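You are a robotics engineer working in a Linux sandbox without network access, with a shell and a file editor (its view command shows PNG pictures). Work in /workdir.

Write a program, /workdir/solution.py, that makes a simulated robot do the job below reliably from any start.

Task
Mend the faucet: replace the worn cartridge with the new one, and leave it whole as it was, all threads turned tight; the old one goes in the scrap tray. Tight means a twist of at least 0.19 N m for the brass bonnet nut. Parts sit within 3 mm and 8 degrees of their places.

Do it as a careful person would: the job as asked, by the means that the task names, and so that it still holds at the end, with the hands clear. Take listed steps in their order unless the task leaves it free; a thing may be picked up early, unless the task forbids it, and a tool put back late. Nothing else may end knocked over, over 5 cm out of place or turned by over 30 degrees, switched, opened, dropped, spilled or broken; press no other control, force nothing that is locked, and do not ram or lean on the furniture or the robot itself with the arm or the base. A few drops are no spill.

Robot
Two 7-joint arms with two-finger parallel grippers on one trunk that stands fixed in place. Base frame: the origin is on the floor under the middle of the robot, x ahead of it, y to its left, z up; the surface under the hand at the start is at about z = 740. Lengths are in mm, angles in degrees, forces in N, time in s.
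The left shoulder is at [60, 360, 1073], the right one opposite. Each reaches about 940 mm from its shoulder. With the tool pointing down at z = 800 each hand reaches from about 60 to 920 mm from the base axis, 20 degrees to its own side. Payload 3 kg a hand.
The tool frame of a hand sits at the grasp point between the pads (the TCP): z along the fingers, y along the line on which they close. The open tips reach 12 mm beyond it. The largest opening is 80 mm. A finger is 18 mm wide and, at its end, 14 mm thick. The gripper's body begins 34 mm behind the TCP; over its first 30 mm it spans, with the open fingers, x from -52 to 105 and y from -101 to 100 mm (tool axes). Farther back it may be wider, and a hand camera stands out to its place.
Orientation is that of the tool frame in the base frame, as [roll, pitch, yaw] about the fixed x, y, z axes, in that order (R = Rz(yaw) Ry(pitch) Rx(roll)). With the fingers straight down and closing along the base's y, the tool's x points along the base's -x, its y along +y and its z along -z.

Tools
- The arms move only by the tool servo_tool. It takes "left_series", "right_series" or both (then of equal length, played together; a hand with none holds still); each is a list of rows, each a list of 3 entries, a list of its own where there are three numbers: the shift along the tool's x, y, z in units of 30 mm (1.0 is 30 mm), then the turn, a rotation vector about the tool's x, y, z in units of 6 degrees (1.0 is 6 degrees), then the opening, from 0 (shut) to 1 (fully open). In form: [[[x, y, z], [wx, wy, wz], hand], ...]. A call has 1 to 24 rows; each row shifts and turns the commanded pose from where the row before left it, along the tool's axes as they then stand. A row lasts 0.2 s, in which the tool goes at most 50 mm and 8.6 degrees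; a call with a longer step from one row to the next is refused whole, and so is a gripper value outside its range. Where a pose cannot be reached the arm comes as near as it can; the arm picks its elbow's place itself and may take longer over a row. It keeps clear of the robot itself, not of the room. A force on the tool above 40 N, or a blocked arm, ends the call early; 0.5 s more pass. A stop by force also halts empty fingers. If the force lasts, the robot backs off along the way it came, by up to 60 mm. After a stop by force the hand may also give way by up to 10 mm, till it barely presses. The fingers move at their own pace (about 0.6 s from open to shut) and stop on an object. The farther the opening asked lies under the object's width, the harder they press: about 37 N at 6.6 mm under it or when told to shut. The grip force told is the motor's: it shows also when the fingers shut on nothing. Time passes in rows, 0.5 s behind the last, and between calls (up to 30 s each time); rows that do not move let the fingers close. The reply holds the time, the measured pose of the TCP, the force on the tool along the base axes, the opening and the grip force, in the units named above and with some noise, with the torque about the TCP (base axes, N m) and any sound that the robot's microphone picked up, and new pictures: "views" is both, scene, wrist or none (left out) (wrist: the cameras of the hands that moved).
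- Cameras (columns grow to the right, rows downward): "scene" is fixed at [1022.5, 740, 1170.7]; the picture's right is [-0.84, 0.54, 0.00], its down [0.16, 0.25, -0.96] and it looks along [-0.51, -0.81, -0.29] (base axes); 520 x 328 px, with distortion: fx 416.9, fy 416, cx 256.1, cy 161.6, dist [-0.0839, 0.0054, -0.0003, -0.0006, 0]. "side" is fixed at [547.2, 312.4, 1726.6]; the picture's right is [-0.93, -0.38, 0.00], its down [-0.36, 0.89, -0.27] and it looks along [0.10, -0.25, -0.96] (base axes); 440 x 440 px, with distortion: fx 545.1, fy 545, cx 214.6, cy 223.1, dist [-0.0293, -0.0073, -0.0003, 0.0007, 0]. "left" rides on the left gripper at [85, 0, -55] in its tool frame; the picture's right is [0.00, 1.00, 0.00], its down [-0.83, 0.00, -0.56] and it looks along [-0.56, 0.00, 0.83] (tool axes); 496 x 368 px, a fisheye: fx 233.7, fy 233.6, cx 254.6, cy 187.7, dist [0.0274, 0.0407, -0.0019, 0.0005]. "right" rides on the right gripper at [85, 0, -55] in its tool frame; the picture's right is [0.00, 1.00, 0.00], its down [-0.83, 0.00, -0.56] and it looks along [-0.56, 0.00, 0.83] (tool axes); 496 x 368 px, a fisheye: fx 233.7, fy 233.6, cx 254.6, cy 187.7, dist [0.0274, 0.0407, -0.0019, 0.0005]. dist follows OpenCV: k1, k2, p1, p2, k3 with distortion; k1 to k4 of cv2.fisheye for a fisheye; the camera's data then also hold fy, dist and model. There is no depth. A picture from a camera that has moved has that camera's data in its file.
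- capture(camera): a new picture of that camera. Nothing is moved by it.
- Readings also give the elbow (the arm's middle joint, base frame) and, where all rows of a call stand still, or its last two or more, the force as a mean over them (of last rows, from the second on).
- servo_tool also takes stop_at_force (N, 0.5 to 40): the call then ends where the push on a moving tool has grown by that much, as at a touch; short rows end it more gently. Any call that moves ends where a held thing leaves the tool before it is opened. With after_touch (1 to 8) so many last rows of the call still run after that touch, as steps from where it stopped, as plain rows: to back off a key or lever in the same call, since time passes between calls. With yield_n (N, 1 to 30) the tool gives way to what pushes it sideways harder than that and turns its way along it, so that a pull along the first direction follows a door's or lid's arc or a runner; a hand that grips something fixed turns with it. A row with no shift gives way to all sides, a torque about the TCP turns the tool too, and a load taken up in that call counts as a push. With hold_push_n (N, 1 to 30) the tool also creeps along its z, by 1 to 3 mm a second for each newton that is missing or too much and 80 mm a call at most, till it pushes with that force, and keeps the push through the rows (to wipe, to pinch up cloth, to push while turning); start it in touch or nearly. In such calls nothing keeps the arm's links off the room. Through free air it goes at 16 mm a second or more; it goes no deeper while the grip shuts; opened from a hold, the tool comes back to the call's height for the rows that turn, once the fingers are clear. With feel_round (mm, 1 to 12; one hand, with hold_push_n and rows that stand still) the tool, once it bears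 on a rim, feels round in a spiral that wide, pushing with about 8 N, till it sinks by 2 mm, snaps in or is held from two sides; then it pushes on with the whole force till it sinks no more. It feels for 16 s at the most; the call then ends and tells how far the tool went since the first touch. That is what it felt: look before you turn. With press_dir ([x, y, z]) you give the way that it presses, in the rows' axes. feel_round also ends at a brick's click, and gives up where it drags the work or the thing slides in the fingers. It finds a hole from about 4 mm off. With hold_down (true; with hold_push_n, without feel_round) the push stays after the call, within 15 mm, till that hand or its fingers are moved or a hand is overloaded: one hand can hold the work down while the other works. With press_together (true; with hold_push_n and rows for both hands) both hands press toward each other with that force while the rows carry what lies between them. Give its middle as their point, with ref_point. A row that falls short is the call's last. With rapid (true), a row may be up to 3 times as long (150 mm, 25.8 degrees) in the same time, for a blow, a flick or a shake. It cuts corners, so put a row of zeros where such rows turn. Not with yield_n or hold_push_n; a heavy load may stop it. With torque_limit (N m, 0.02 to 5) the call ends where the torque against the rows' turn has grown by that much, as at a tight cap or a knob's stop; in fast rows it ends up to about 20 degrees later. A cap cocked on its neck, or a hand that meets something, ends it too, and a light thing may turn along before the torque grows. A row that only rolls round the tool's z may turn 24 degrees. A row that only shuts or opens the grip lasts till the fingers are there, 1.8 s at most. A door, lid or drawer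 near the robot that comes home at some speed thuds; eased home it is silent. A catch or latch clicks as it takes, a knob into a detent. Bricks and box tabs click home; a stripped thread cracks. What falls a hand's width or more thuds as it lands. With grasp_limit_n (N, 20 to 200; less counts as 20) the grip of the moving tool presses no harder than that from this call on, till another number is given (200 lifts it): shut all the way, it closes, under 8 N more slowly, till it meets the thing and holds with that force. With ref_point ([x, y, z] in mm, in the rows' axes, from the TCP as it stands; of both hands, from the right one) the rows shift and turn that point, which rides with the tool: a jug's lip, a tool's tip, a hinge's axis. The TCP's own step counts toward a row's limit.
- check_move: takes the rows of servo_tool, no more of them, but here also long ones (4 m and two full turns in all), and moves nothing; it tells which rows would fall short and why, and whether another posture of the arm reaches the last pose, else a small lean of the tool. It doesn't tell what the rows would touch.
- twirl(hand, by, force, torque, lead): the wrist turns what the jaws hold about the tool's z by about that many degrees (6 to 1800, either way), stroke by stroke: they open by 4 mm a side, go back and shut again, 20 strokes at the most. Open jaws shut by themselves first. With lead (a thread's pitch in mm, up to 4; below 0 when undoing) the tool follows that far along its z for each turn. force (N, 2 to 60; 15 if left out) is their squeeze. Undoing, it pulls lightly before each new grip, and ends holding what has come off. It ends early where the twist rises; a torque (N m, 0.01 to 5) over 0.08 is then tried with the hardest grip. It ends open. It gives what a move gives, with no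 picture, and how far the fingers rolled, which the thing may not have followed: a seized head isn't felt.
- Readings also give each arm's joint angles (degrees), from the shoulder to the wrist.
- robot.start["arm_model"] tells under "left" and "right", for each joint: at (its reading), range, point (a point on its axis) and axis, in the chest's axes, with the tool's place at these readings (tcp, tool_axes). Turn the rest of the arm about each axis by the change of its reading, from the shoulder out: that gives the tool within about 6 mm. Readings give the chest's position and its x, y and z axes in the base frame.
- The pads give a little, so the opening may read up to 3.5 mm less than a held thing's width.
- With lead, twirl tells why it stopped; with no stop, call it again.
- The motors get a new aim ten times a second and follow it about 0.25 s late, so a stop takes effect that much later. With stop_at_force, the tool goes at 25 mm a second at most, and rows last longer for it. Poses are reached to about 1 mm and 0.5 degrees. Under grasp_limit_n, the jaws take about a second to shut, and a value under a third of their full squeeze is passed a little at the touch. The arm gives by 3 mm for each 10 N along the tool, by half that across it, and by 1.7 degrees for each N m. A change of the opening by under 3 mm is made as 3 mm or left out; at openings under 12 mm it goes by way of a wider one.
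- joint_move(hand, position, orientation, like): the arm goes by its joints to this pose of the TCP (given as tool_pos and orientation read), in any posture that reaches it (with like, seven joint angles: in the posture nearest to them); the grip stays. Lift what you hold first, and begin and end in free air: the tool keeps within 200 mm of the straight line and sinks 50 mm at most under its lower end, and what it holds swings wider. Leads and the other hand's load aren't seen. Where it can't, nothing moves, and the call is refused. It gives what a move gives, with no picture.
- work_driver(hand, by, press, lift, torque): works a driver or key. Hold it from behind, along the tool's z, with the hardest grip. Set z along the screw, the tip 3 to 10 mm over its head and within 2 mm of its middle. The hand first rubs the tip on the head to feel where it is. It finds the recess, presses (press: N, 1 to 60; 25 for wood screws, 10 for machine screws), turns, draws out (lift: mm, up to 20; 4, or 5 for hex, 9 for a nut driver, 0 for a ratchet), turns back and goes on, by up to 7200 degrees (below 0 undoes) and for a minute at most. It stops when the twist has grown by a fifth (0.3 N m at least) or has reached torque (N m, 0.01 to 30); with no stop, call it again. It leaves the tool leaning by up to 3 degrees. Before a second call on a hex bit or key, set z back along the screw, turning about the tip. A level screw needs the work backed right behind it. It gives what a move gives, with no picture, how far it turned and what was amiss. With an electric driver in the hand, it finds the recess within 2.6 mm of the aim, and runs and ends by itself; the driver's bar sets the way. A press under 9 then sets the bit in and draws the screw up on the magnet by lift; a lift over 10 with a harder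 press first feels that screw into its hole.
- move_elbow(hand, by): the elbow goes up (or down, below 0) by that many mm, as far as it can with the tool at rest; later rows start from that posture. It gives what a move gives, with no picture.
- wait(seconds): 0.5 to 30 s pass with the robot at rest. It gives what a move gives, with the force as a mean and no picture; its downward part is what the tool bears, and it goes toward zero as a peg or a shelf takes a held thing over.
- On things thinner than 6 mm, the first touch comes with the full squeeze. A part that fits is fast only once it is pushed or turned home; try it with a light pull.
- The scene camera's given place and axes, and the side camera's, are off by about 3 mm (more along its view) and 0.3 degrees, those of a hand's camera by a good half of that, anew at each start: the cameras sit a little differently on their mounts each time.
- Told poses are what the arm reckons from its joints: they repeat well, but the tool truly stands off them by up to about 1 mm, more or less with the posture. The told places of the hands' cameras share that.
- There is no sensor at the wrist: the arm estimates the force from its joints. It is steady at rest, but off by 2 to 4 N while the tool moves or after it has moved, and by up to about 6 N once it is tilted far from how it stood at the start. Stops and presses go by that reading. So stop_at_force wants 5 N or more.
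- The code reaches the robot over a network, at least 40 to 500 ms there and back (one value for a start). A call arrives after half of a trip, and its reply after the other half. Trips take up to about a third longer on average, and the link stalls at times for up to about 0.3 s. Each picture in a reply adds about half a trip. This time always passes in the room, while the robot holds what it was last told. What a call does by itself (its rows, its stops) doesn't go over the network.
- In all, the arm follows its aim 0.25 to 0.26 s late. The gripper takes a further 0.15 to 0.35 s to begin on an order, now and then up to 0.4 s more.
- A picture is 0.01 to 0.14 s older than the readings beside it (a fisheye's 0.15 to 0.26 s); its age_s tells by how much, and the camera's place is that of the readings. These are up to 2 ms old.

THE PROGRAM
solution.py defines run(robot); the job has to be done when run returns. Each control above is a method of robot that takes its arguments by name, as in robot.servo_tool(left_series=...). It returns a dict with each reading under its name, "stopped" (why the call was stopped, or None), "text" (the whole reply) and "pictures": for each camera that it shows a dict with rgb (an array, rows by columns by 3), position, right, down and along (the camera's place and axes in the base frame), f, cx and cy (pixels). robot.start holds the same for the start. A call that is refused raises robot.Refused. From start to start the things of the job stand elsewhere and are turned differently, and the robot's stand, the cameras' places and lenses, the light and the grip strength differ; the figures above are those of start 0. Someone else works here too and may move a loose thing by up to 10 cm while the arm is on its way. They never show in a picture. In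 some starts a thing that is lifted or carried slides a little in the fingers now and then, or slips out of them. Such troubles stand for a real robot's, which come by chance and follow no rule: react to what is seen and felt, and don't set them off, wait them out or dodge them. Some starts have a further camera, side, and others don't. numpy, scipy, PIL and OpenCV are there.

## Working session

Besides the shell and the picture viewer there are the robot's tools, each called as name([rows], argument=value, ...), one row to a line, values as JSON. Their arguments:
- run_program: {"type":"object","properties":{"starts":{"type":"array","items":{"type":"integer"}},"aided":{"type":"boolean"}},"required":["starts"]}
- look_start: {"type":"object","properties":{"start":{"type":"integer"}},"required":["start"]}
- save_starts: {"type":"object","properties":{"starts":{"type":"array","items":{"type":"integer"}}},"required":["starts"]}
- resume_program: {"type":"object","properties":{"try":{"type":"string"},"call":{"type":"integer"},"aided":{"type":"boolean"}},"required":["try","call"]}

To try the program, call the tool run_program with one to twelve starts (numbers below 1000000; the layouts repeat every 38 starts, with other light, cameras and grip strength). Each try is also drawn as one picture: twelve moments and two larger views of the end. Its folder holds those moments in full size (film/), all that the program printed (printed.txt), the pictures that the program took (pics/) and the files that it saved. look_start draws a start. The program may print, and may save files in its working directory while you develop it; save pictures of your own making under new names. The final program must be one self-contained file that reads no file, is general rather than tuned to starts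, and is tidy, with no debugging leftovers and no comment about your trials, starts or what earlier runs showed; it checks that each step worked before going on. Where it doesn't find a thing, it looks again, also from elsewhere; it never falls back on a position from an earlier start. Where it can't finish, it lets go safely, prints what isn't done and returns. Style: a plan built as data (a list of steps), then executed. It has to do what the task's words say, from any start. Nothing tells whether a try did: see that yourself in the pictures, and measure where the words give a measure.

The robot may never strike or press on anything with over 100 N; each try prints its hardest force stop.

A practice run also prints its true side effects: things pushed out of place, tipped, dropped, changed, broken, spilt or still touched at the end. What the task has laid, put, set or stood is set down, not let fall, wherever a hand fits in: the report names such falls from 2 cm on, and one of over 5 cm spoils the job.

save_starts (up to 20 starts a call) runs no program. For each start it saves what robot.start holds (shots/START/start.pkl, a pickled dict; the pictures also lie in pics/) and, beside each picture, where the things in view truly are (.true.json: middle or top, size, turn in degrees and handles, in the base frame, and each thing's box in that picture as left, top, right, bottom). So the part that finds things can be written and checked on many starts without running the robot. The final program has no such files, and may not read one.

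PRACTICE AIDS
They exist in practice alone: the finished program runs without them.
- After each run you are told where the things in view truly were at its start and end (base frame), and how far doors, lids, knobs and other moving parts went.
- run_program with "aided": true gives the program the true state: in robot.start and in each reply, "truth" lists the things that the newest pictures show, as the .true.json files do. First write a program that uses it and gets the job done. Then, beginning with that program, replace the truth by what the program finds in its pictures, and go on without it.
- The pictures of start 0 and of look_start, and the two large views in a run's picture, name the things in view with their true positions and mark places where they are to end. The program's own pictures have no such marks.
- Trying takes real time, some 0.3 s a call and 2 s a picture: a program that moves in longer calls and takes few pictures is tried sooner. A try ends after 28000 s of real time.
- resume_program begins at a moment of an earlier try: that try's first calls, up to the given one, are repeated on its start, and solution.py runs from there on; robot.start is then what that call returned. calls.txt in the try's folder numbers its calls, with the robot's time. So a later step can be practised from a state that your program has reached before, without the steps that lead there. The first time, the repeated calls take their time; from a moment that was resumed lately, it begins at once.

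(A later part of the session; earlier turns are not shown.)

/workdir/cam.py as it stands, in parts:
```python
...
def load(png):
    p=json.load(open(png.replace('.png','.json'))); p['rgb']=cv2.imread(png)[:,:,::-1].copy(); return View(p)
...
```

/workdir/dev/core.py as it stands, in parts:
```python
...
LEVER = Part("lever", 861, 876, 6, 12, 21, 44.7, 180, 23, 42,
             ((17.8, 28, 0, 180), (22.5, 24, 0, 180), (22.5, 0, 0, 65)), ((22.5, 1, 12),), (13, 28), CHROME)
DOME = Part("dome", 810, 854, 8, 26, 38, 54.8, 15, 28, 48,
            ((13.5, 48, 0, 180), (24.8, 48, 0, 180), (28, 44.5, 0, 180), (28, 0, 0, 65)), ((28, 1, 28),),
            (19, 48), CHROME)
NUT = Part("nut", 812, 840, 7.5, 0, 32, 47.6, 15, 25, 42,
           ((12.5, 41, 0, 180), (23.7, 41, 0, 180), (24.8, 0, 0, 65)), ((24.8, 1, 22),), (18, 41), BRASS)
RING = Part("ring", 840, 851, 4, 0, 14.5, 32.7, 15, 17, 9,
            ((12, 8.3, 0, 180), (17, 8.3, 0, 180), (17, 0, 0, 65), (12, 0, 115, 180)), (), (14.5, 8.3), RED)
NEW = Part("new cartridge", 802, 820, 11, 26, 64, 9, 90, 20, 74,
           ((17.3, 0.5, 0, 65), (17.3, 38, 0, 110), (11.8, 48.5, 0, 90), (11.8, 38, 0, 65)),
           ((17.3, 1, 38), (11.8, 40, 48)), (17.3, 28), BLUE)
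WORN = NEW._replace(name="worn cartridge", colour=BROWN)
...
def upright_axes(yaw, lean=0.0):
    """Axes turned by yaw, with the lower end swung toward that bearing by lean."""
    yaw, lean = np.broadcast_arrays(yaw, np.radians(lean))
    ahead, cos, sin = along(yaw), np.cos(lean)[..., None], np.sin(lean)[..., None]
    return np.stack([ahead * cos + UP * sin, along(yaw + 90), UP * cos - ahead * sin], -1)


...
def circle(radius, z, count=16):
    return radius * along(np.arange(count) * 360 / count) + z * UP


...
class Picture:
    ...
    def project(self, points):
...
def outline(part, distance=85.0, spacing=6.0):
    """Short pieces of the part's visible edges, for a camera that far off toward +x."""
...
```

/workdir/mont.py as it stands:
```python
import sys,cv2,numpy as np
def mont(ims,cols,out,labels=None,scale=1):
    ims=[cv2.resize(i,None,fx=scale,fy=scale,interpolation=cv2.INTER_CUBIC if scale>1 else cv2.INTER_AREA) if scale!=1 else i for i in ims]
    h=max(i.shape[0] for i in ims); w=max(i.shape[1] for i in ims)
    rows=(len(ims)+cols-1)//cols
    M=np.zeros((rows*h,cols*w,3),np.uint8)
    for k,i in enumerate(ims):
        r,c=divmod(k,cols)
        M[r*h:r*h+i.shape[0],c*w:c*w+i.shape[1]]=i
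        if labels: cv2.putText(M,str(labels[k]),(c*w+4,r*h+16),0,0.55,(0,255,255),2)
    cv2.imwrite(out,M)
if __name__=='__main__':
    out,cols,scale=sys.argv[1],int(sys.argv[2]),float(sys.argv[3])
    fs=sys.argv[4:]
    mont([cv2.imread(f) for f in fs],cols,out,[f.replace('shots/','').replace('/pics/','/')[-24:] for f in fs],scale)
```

```bash
cd /workdir; cat > dev/an.py <<'E'
import sys,pickle,glob,os,cv2,numpy as np
sys.path.insert(0,'/workdir'); sys.path.insert(0,'/workdir/dev')
import core
from core import *
from mont import mont
np.set_printoptions(precision=2,suppress=True,linewidth=200)
NAMES={'lever':'faucet lever','dome':'chrome dome','nut':'brass bonnet nut','ring':'limit ring','new cartridge':'new cartridge','worn cartridge':'worn cartridge'}
PARTS={p.name:p for p in (LEVER,DOME,NUT,RING,NEW,WORN)}
class Run:
    def __init__(s,d):
        s.d=d if os.path.isdir(d) else glob.glob(f'/workdir/runs/{d}')[0]; s.L=pickle.load(open(s.d+'/log.pkl','rb')); s.name=os.path.basename(s.d); s.start=int(s.name.split('start')[1])
    def pic(s,n,final=True):
        side,mount,tool=s.L['mount'][n]; data=dict(s.L['calls'][n-1][2]['pictures'][side]); data['rgb']=cv2.imread(f'{s.d}/pics/{n:03d}_{side}.png')[:,:,::-1].copy()
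        if final and side==s.L.get('side'): mount=s.L['mount'][max(s.L['mount'])][1]
        p=Picture(data,mount); p.tool=tool; p.n=n; return p
    def truth(s,n,name):
        for t in s.L['calls'][n-1][2].get('truth') or []:
            if t['name']==NAMES.get(name,name) and 'centre' in t: return t
    def trace(s,name): return [(n,a,r) for n,k,a,r in s.L['trace'] if k==name]
def runs(*pats): return [Run(d) for p in pats for d in sorted(glob.glob(f'/workdir/runs/{p}_start*'),key=lambda d:int(d.split('start')[-1])) if os.path.exists(d+'/log.pkl')]
def crop(p,pts,size=300,col=None,margin=1.3):
    uv=p.project(pts); lo=uv.min(0); hi=uv.max(0); cc=(lo+hi)/2; z=size/(hi-lo).max()/margin
    im=cv2.warpAffine(p.rgb[:,:,::-1],np.float32([[z,0,size/2-z*cc[0]],[0,z,size/2-z*cc[1]]]),(size,size),flags=cv2.INTER_CUBIC); im=np.clip(im*1.3,0,255).astype(np.uint8)
    for i,q in enumerate((uv-cc)*z+size/2): cv2.circle(im,tuple(np.round(q).astype(int)),1,(0,255,0) if col is None else col[i],-1)
    return im
def held_points(p,part,off,pitch):
    tcp,axes=p.tool; A=axes*[-1,1,-1]@upright_axes(0.,-pitch); foot=tcp+A@off
    return foot,A,foot+outline(part)[0]@(A*[-1,-1,1]).T
E
cat > t16.py <<'E'
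from dev.an import *
r=Run('022_start0'); ims=[];lab=[]; print(np.load('cal0.npy'))
for n,a,(sc,off,pitch) in r.trace('find_held'):
    part=PARTS[a[1].part.name]; p=r.pic(n); foot,A,P=held_points(p,part,off,pitch); t=r.truth(n,part.name)
    print(n,part.name,round(sc,2),off,round(pitch,2),foot,t and (t['centre'],t['foot_top_z'],t['yaw'],t['tilt']))
    if part is NEW and len(ims)<4:
        rib=np.array(list(product([-2,0,2],[-19.2],[2,8,14,20,24]))); R=np.concatenate([rib@upright_axes(y).T for y in (0.,180.,270.)])@A.T+foot
        ims.append(crop(p,np.r_[P,R],450,[(0,255,0)]*len(P)+[(0,0,255)]*len(R))); lab.append(n)
mont(ims,4,'view/a.png',lab)
E
python t16.py
```

```text
[-0.99 -0.08  1.3   0.1  -0.16  0.1  -1.07 -0.1  -0.1   0.08 -0.17 -0.78][ WARN:0@0.219] global loadsave.cpp:275 findDecoder imread_('/workdir/runs/022_start0/pics/039_right.png'): can't open/read file: check file path/integrity
Traceback (most recent call last):
  File "/workdir/t16.py", line 4, in <module>
    part=PARTS[a[1].part.name]; p=r.pic(n); foot,A,P=held_points(p,part,off,pitch); t=r.truth(n,part.name)
                                  ~~~~~^^^
  File "/workdir/dev/an.py", line 13, in pic
    side,mount,tool=s.L['mount'][n]; data=dict(s.L['calls'][n-1][2]['pictures'][side]); data['rgb']=cv2.imread(f'{s.d}/pics/{n:03d}_{side}.png')[:,:,::-1].copy()
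                                                                                                    ~~~~~~~~~~~~~~~~~~~~~~~~~~~~~~~~~~~~~~~~~~~~^^^^^^^^^^
TypeError: 'NoneType' object is not subscriptable
```

View /workdir/view/a.png

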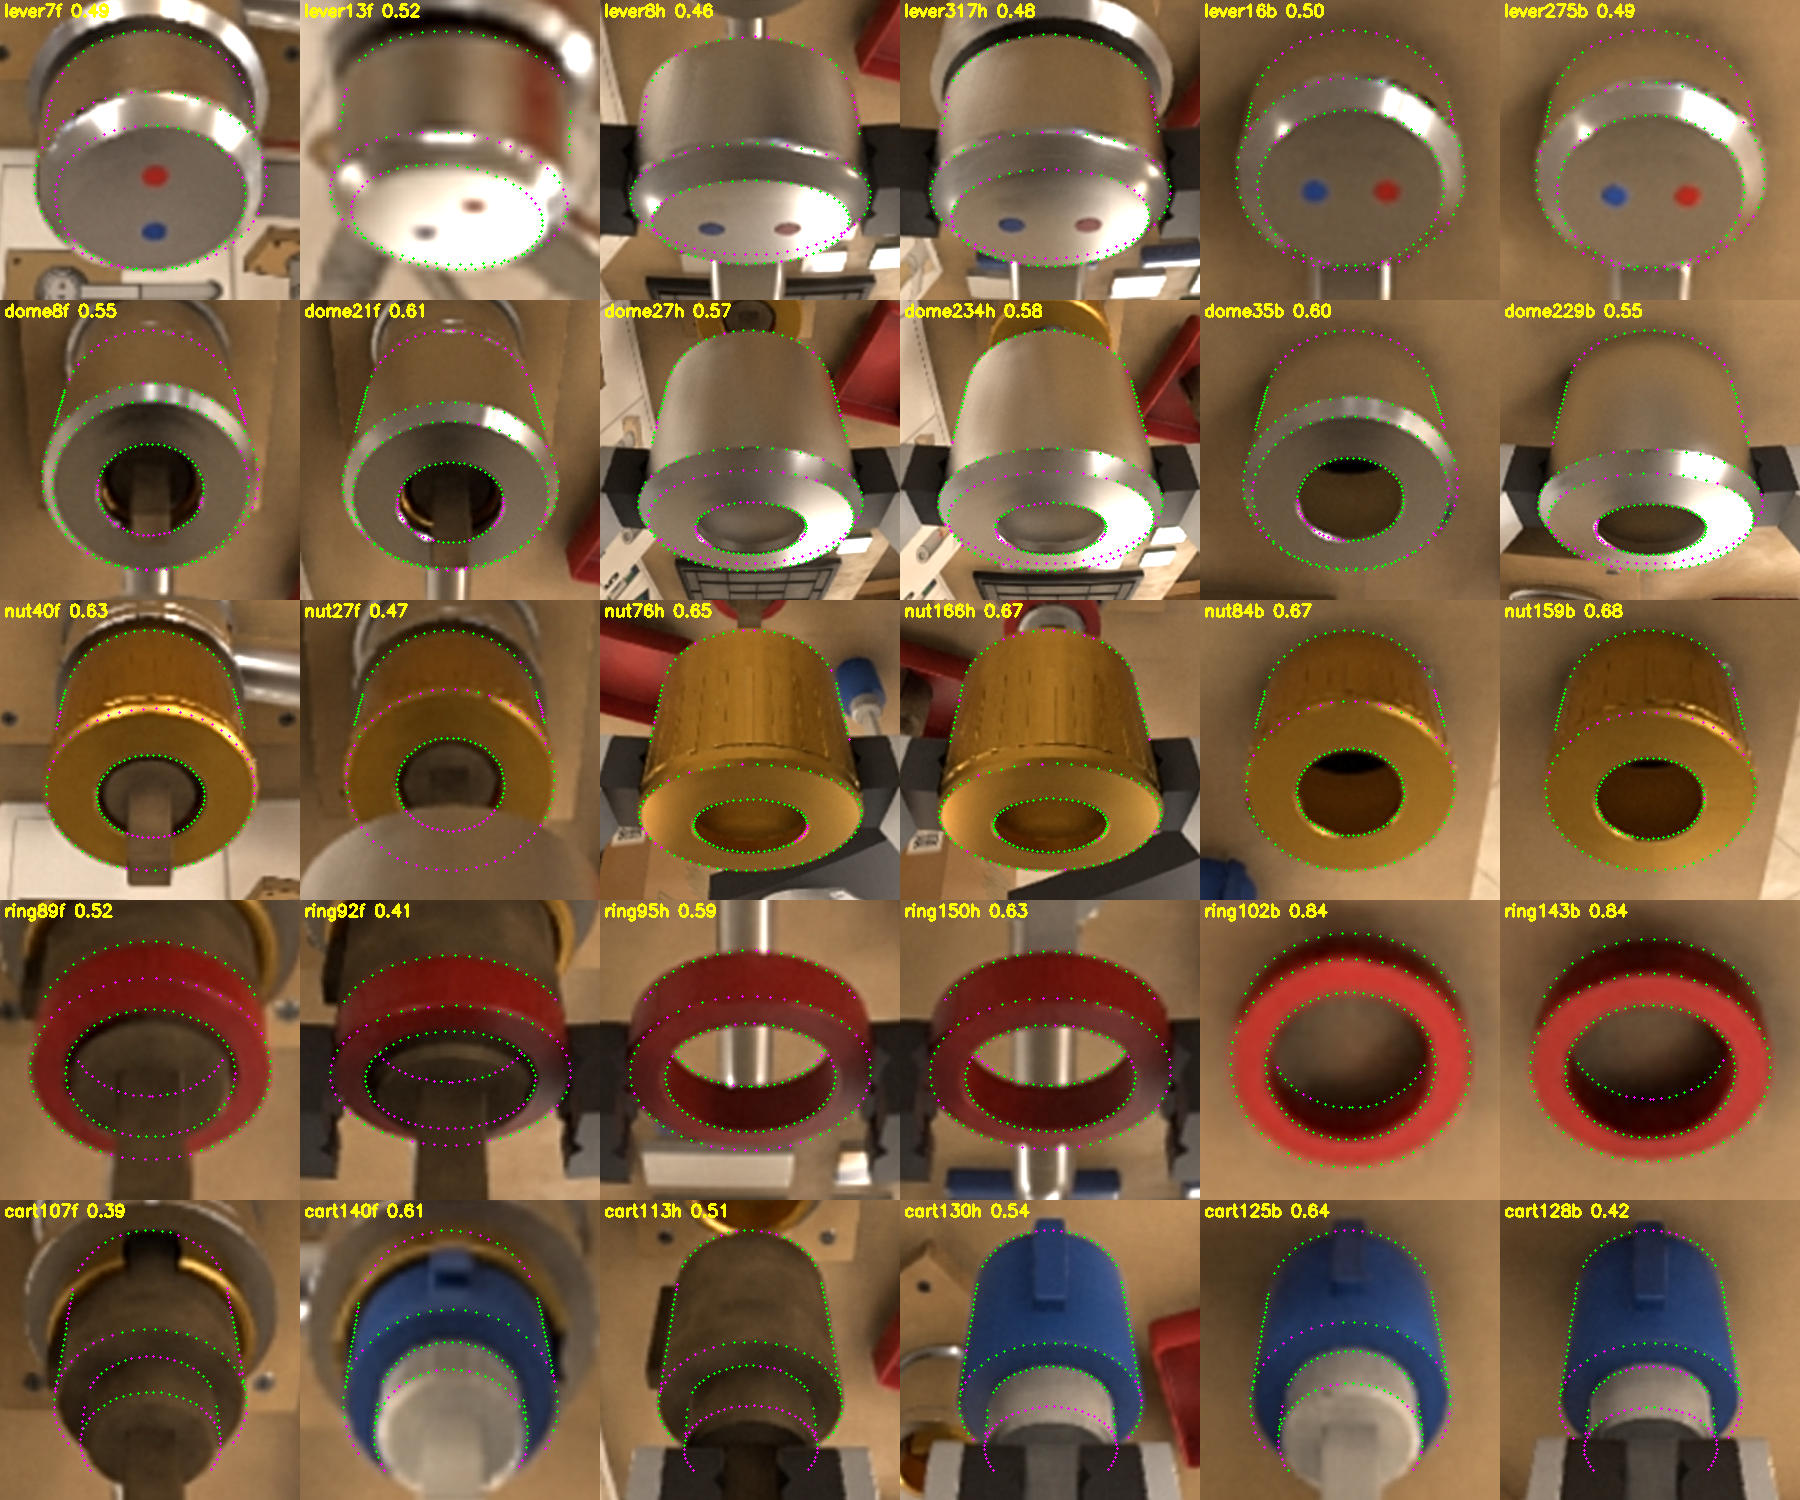

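```bash
cd /workdir; ls runs/022_start0/pics | tr '\n' ' '; ls -la runs/022_start0; sed -n 5,8p runs/022_start0/calls.txt
```

```text
000_left.json 000_left.png 000_right.json 000_right.png 000_scene.json 000_scene.png 000_side.json 000_side.png 006_left.json 006_left.png 008_left.json 008_left.png 011_left.json 011_left.png 018_right.json 018_right.png 020_right.json 020_right.png 023_right.json 023_right.png 025_right.json 025_right.png 028_right.json 028_right.png 030_right.json 030_right.png 033_right.json 033_right.png 047_right.json 047_right.png 050_right.json 050_right.png 052_right.json 052_right.png 059_right.json 059_right.png 075_right.json 075_right.png 082_right.json 082_right.png 133_right.json 133_right.png 135_right.json 135_right.png 137_right.json 137_right.png 144_right.json 144_right.png 158_right.json 158_right.png 165_right.json 165_right.png 178_right.json 178_right.png 180_right.json 180_right.png 187_right.json 187_right.png 190_right.json 190_right.png 193_right.json 193_right.png 195_right.json 195_right.png 198_right.json 198_right.png 201_right.json 201_right.png 208_right.json 208_right.png 211_right.json 211_right.png 293_right.json 293_right.png 295_right.json 295_right.png 376_right.json 376_right.png 461_right.json 461_right.png 546_right.json 546_right.png 552_right.json 552_right.png total 5788
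drwxr-xr-x  4 agent agent    4096 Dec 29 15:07 .
drwxr-xr-x 33 agent agent    4096 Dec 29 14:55 ..
-rw-r--r--  1 agent agent   11310 Jan  1  1970 calls.txt
drwxr-xr-x  2 agent agent    4096 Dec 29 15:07 film
-rw-r--r--  1 agent agent 1424607 Jan  1  1970 film.png
-rw-r--r--  1 agent agent 4384096 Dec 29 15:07 log.pkl
drwxr-xr-x  2 agent agent    4096 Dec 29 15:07 pics
-rw-r--r--  1 agent agent     548 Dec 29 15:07 printed.txt
-rw-r--r--  1 agent agent      90 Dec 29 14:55 solution.py
-rw-r--r--  1 agent agent   71180 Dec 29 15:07 trace.txt
5 7.5 s capture
6 11.9 s servo_tool
7 12.2 s capture
8 16.5 s servo_tool
```

```bash
cd /workdir; python - <<'E'
import re
s=open('dev/an.py').read()
s=s.replace("cv2.imread(f'{s.d}/pics/{n:03d}_{side}.png')","cv2.imread(s.file(n))")
s=s.replace("    def truth(s,n,name):","""    def file(s,n):
        fs=sorted((f for f in glob.glob(s.d+'/pics/*.png') if int(os.path.basename(f).split('_')[0])>0),key=lambda f:int(os.path.basename(f).split('_')[0])); ns=sorted(s.L['mount'])
        return fs[len(fs)-len(ns)+ns.index(n)]
    def truth(s,n,name):""")
open('dev/an.py','w').write(s)
E
python t16.py
```

```text
[-0.99 -0.08  1.3   0.1  -0.16  0.1  -1.07 -0.1  -0.1   0.08 -0.17 -0.78]
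39 lever 0.54 [  1.29   0.62 -20.54] 3.49 [ 497.13 -144.96  914.32] ([473.0, -120.0, 932.0], [907.0, 956.0], -45.0, 4)
41 lever 0.52 [  1.48   0.28 -20.51] 3.55 [ 505.27 -151.4   914.49] ([482.0, -127.0, 934.0], [913.0, 954.0], -45.0, 1)
59 dome 0.61 [ -0.74  -0.15 -37.87] -0.46 [ 544.53 -191.86  896.83] ([545.0, -192.0, 920.0], [896.0, 944.0], 105.0, 0)
109 nut 0.74 [  1.55  -0.51 -36.88] 1.93 [482.81  57.98 899.99] ([483.0, 57.0, 920.0], [898.0, 942.0], 70.0, 2)
111 nut 0.73 [  1.55  -0.8  -36.62] 1.96 [486.81  49.74 900.58] ([488.0, 49.0, 920.0], [899.0, 942.0], 70.0, 1)
129 ring 0.62 [  0.51   0.54 -13.02] -1.52 [ 545.6  -132.08  920.8 ] ([545.0, -133.0, 925.0], [920.0, 930.0], -165.0, 1)
149 worn cartridge 0.59 [  0.95   0.24 -63.71] 0.15 [602.88 103.85 871.49] ([605.0, 103.0, 908.0], [871.0, 945.0], -100.0, 1)
174 new cartridge 0.69 [  2.26   0.09 -64.02] 0.64 [616.05 -59.16 871.56] ([618.0, -61.0, 908.0], [871.0, 945.0], -135.0, 0)
176 new cartridge 0.69 [  1.6   -0.06 -64.15] 0.96 [616.84 -59.47 870.94] ([616.0, -58.0, 908.0], [871.0, 945.0], 45.0, 1)
253 new cartridge 0.67 [  2.18  -0.43 -63.89] 3.98 [615.44 -58.36 870.78] ([615.0, -58.0, 908.0], [871.0, 946.0], 45.0, 2)
255 new cartridge 0.67 [  1.88  -0.02 -63.39] 3.65 [617.89 -59.02 871.92] ([616.0, -58.0, 909.0], [872.0, 946.0], 44.0, 1)
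332 new cartridge 0.68 [  2.01  -0.27 -63.15] 4.5 [616.02 -58.56 871.33] ([616.0, -57.0, 908.0], [871.0, 945.0], 45.0, 0)
414 new cartridge 0.67 [  1.56  -0.26 -63.13] 5.81 [616.69 -59.33 871.36] ([616.0, -58.0, 908.0], [871.0, 946.0], 45.0, 0)
496 new cartridge 0.64 [  1.26  -0.19 -62.76] 5.18 [520.67   3.08 871.45] ([519.0, 4.0, 908.0], [871.0, 945.0], 75.0, 1)
```

View /workdir/view/a.png

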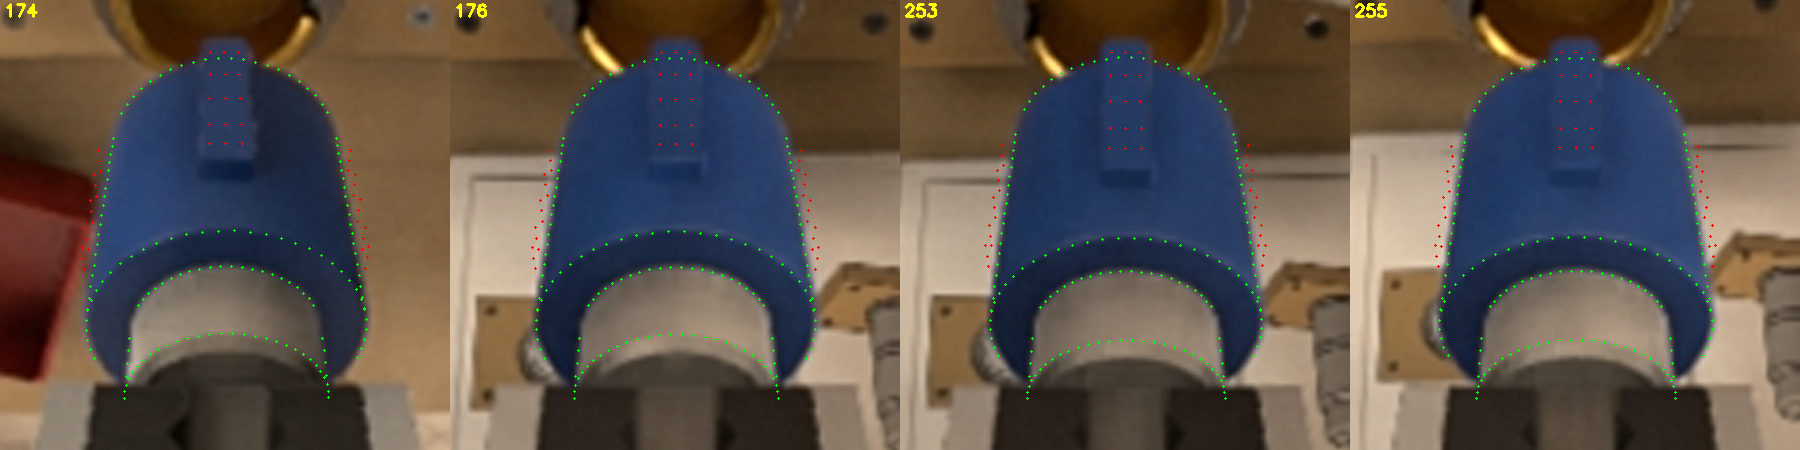

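```bash
cd /workdir; cat > t17.py <<'E'
from dev.an import *
r=Run('022_start0'); print(r.L['calls'][4][2].keys()); print(r.L['calls'][4][2]['pictures'])
for n in sorted(r.L['mount'])[3:30]:
    p=r.pic(n); tcp,axes=p.tool; loc=(p.told[0]-tcp)@axes; M=p.told[1]@axes; rep=r.L['calls'][n-1][2]
    print(n,loc,np.degrees(np.arctan2(-M[2,0],M[2,2])).round(2),np.degrees(M[2,1]).round(2),np.array(rep.get('right_tool_pos',tcp))-tcp, end=' | ' if n%2 else '\n')
E
python t17.py
```

```text
dict_keys(['stopped', 'text', 'taken', 'truth', 'pictures'])
{'left': {'position': array([ 541.8,   32.1, 1105. ]), 'right': array([-0.75,  0.66, -0.  ]), 'down': array([0.54, 0.62, 0.56]), 'along': array([ 0.37,  0.42, -0.83]), 'f': 233.7, 'cx': 254.6, 'cy': 187.7, 'fy': 233.6, 'dist': array([ 0.03,  0.04, -0.  ,  0.  ]), 'model': 'fisheye', 'age_s': 0.185}}
14 [ 84.78  -0.34 -55.1 ] 34.2 0.03 [0. 0. 0.]
16 [ 84.88  -0.08 -54.7 ] 34.19 0.01 [0. 0. 0.]
18 [ 84.7    0.   -54.74] 34.15 0.05 [0. 0. 0.]
20 [ 84.96   0.63 -54.8 ] 34.17 0.0 [0. 0. 0.]
22 [ 85.06   0.45 -54.8 ] 34.19 -0.09 [0. 0. 0.]
24 [ 85.4    0.12 -54.6 ] 34.25 -0.06 [0. 0. 0.]
26 [ 85.37  -0.15 -54.9 ] 34.24 -0.05 [0. 0. 0.]
37 [ 84.43   0.05 -54.3 ] 34.14 0.04 [0. 0. 0.] | 39 [ 84.74   0.58 -54.75] 34.22 0.05 [0. 0. 0.] | 41 [ 84.37   0.1  -54.8 ] 34.15 0.09 [0. 0. 0.] | 47 [ 84.8    0.22 -54.58] 34.16 0.02 [0. 0. 0.] | 59 [ 85.45  -0.29 -54.55] 34.3 0.01 [0. 0. 0.] | 65 [ 85.68  -0.38 -55.05] 34.23 -0.02 [0. 0. 0.] | 107 [ 84.84  -0.66 -54.55] 34.23 -0.04 [0. 0. 0.] | 109 [ 84.87  -0.31 -54.75] 34.24 0.01 [0. 0. 0.] | 111 [ 84.88  -0.58 -55.09] 34.21 0.0 [0. 0. 0.] | 117 [ 85.13  -0.24 -54.85] 34.26 -0.03 [0. 0. 0.] | 129 [ 85.     0.46 -54.65] 34.24 -0.02 [0. 0. 0.] | 135 [ 85.16   0.62 -54.95] 34.12 -0.1 [0. 0. 0.] | 147 [ 84.71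  -0.08 -55.1 ] 34.16 -0.09 [0. 0. 0.] | 149 [ 84.62   0.3  -54.8 ] 34.16 0.03 [0. 0. 0.] | 155 [ 84.7    0.28 -54.9 ] 34.14 -0.03 [0. 0. 0.] | 158 [ 85.68   0.01 -54.85] 34.22 -0.08 [0. 0. 0.]
160 [ 84.75   0.27 -54.9 ] 34.14 -0.05 [0. 0. 0.]
162 [ 84.92  -0.43 -54.65] 34.23 0.07 [0. 0. 0.]
165 [ 85.3    0.25 -54.95] 34.17 -0.02 [0. 0. 0.] | 168 [ 85.5   -0.   -54.45] 34.18 -0.06 [0. 0. 0.]
```

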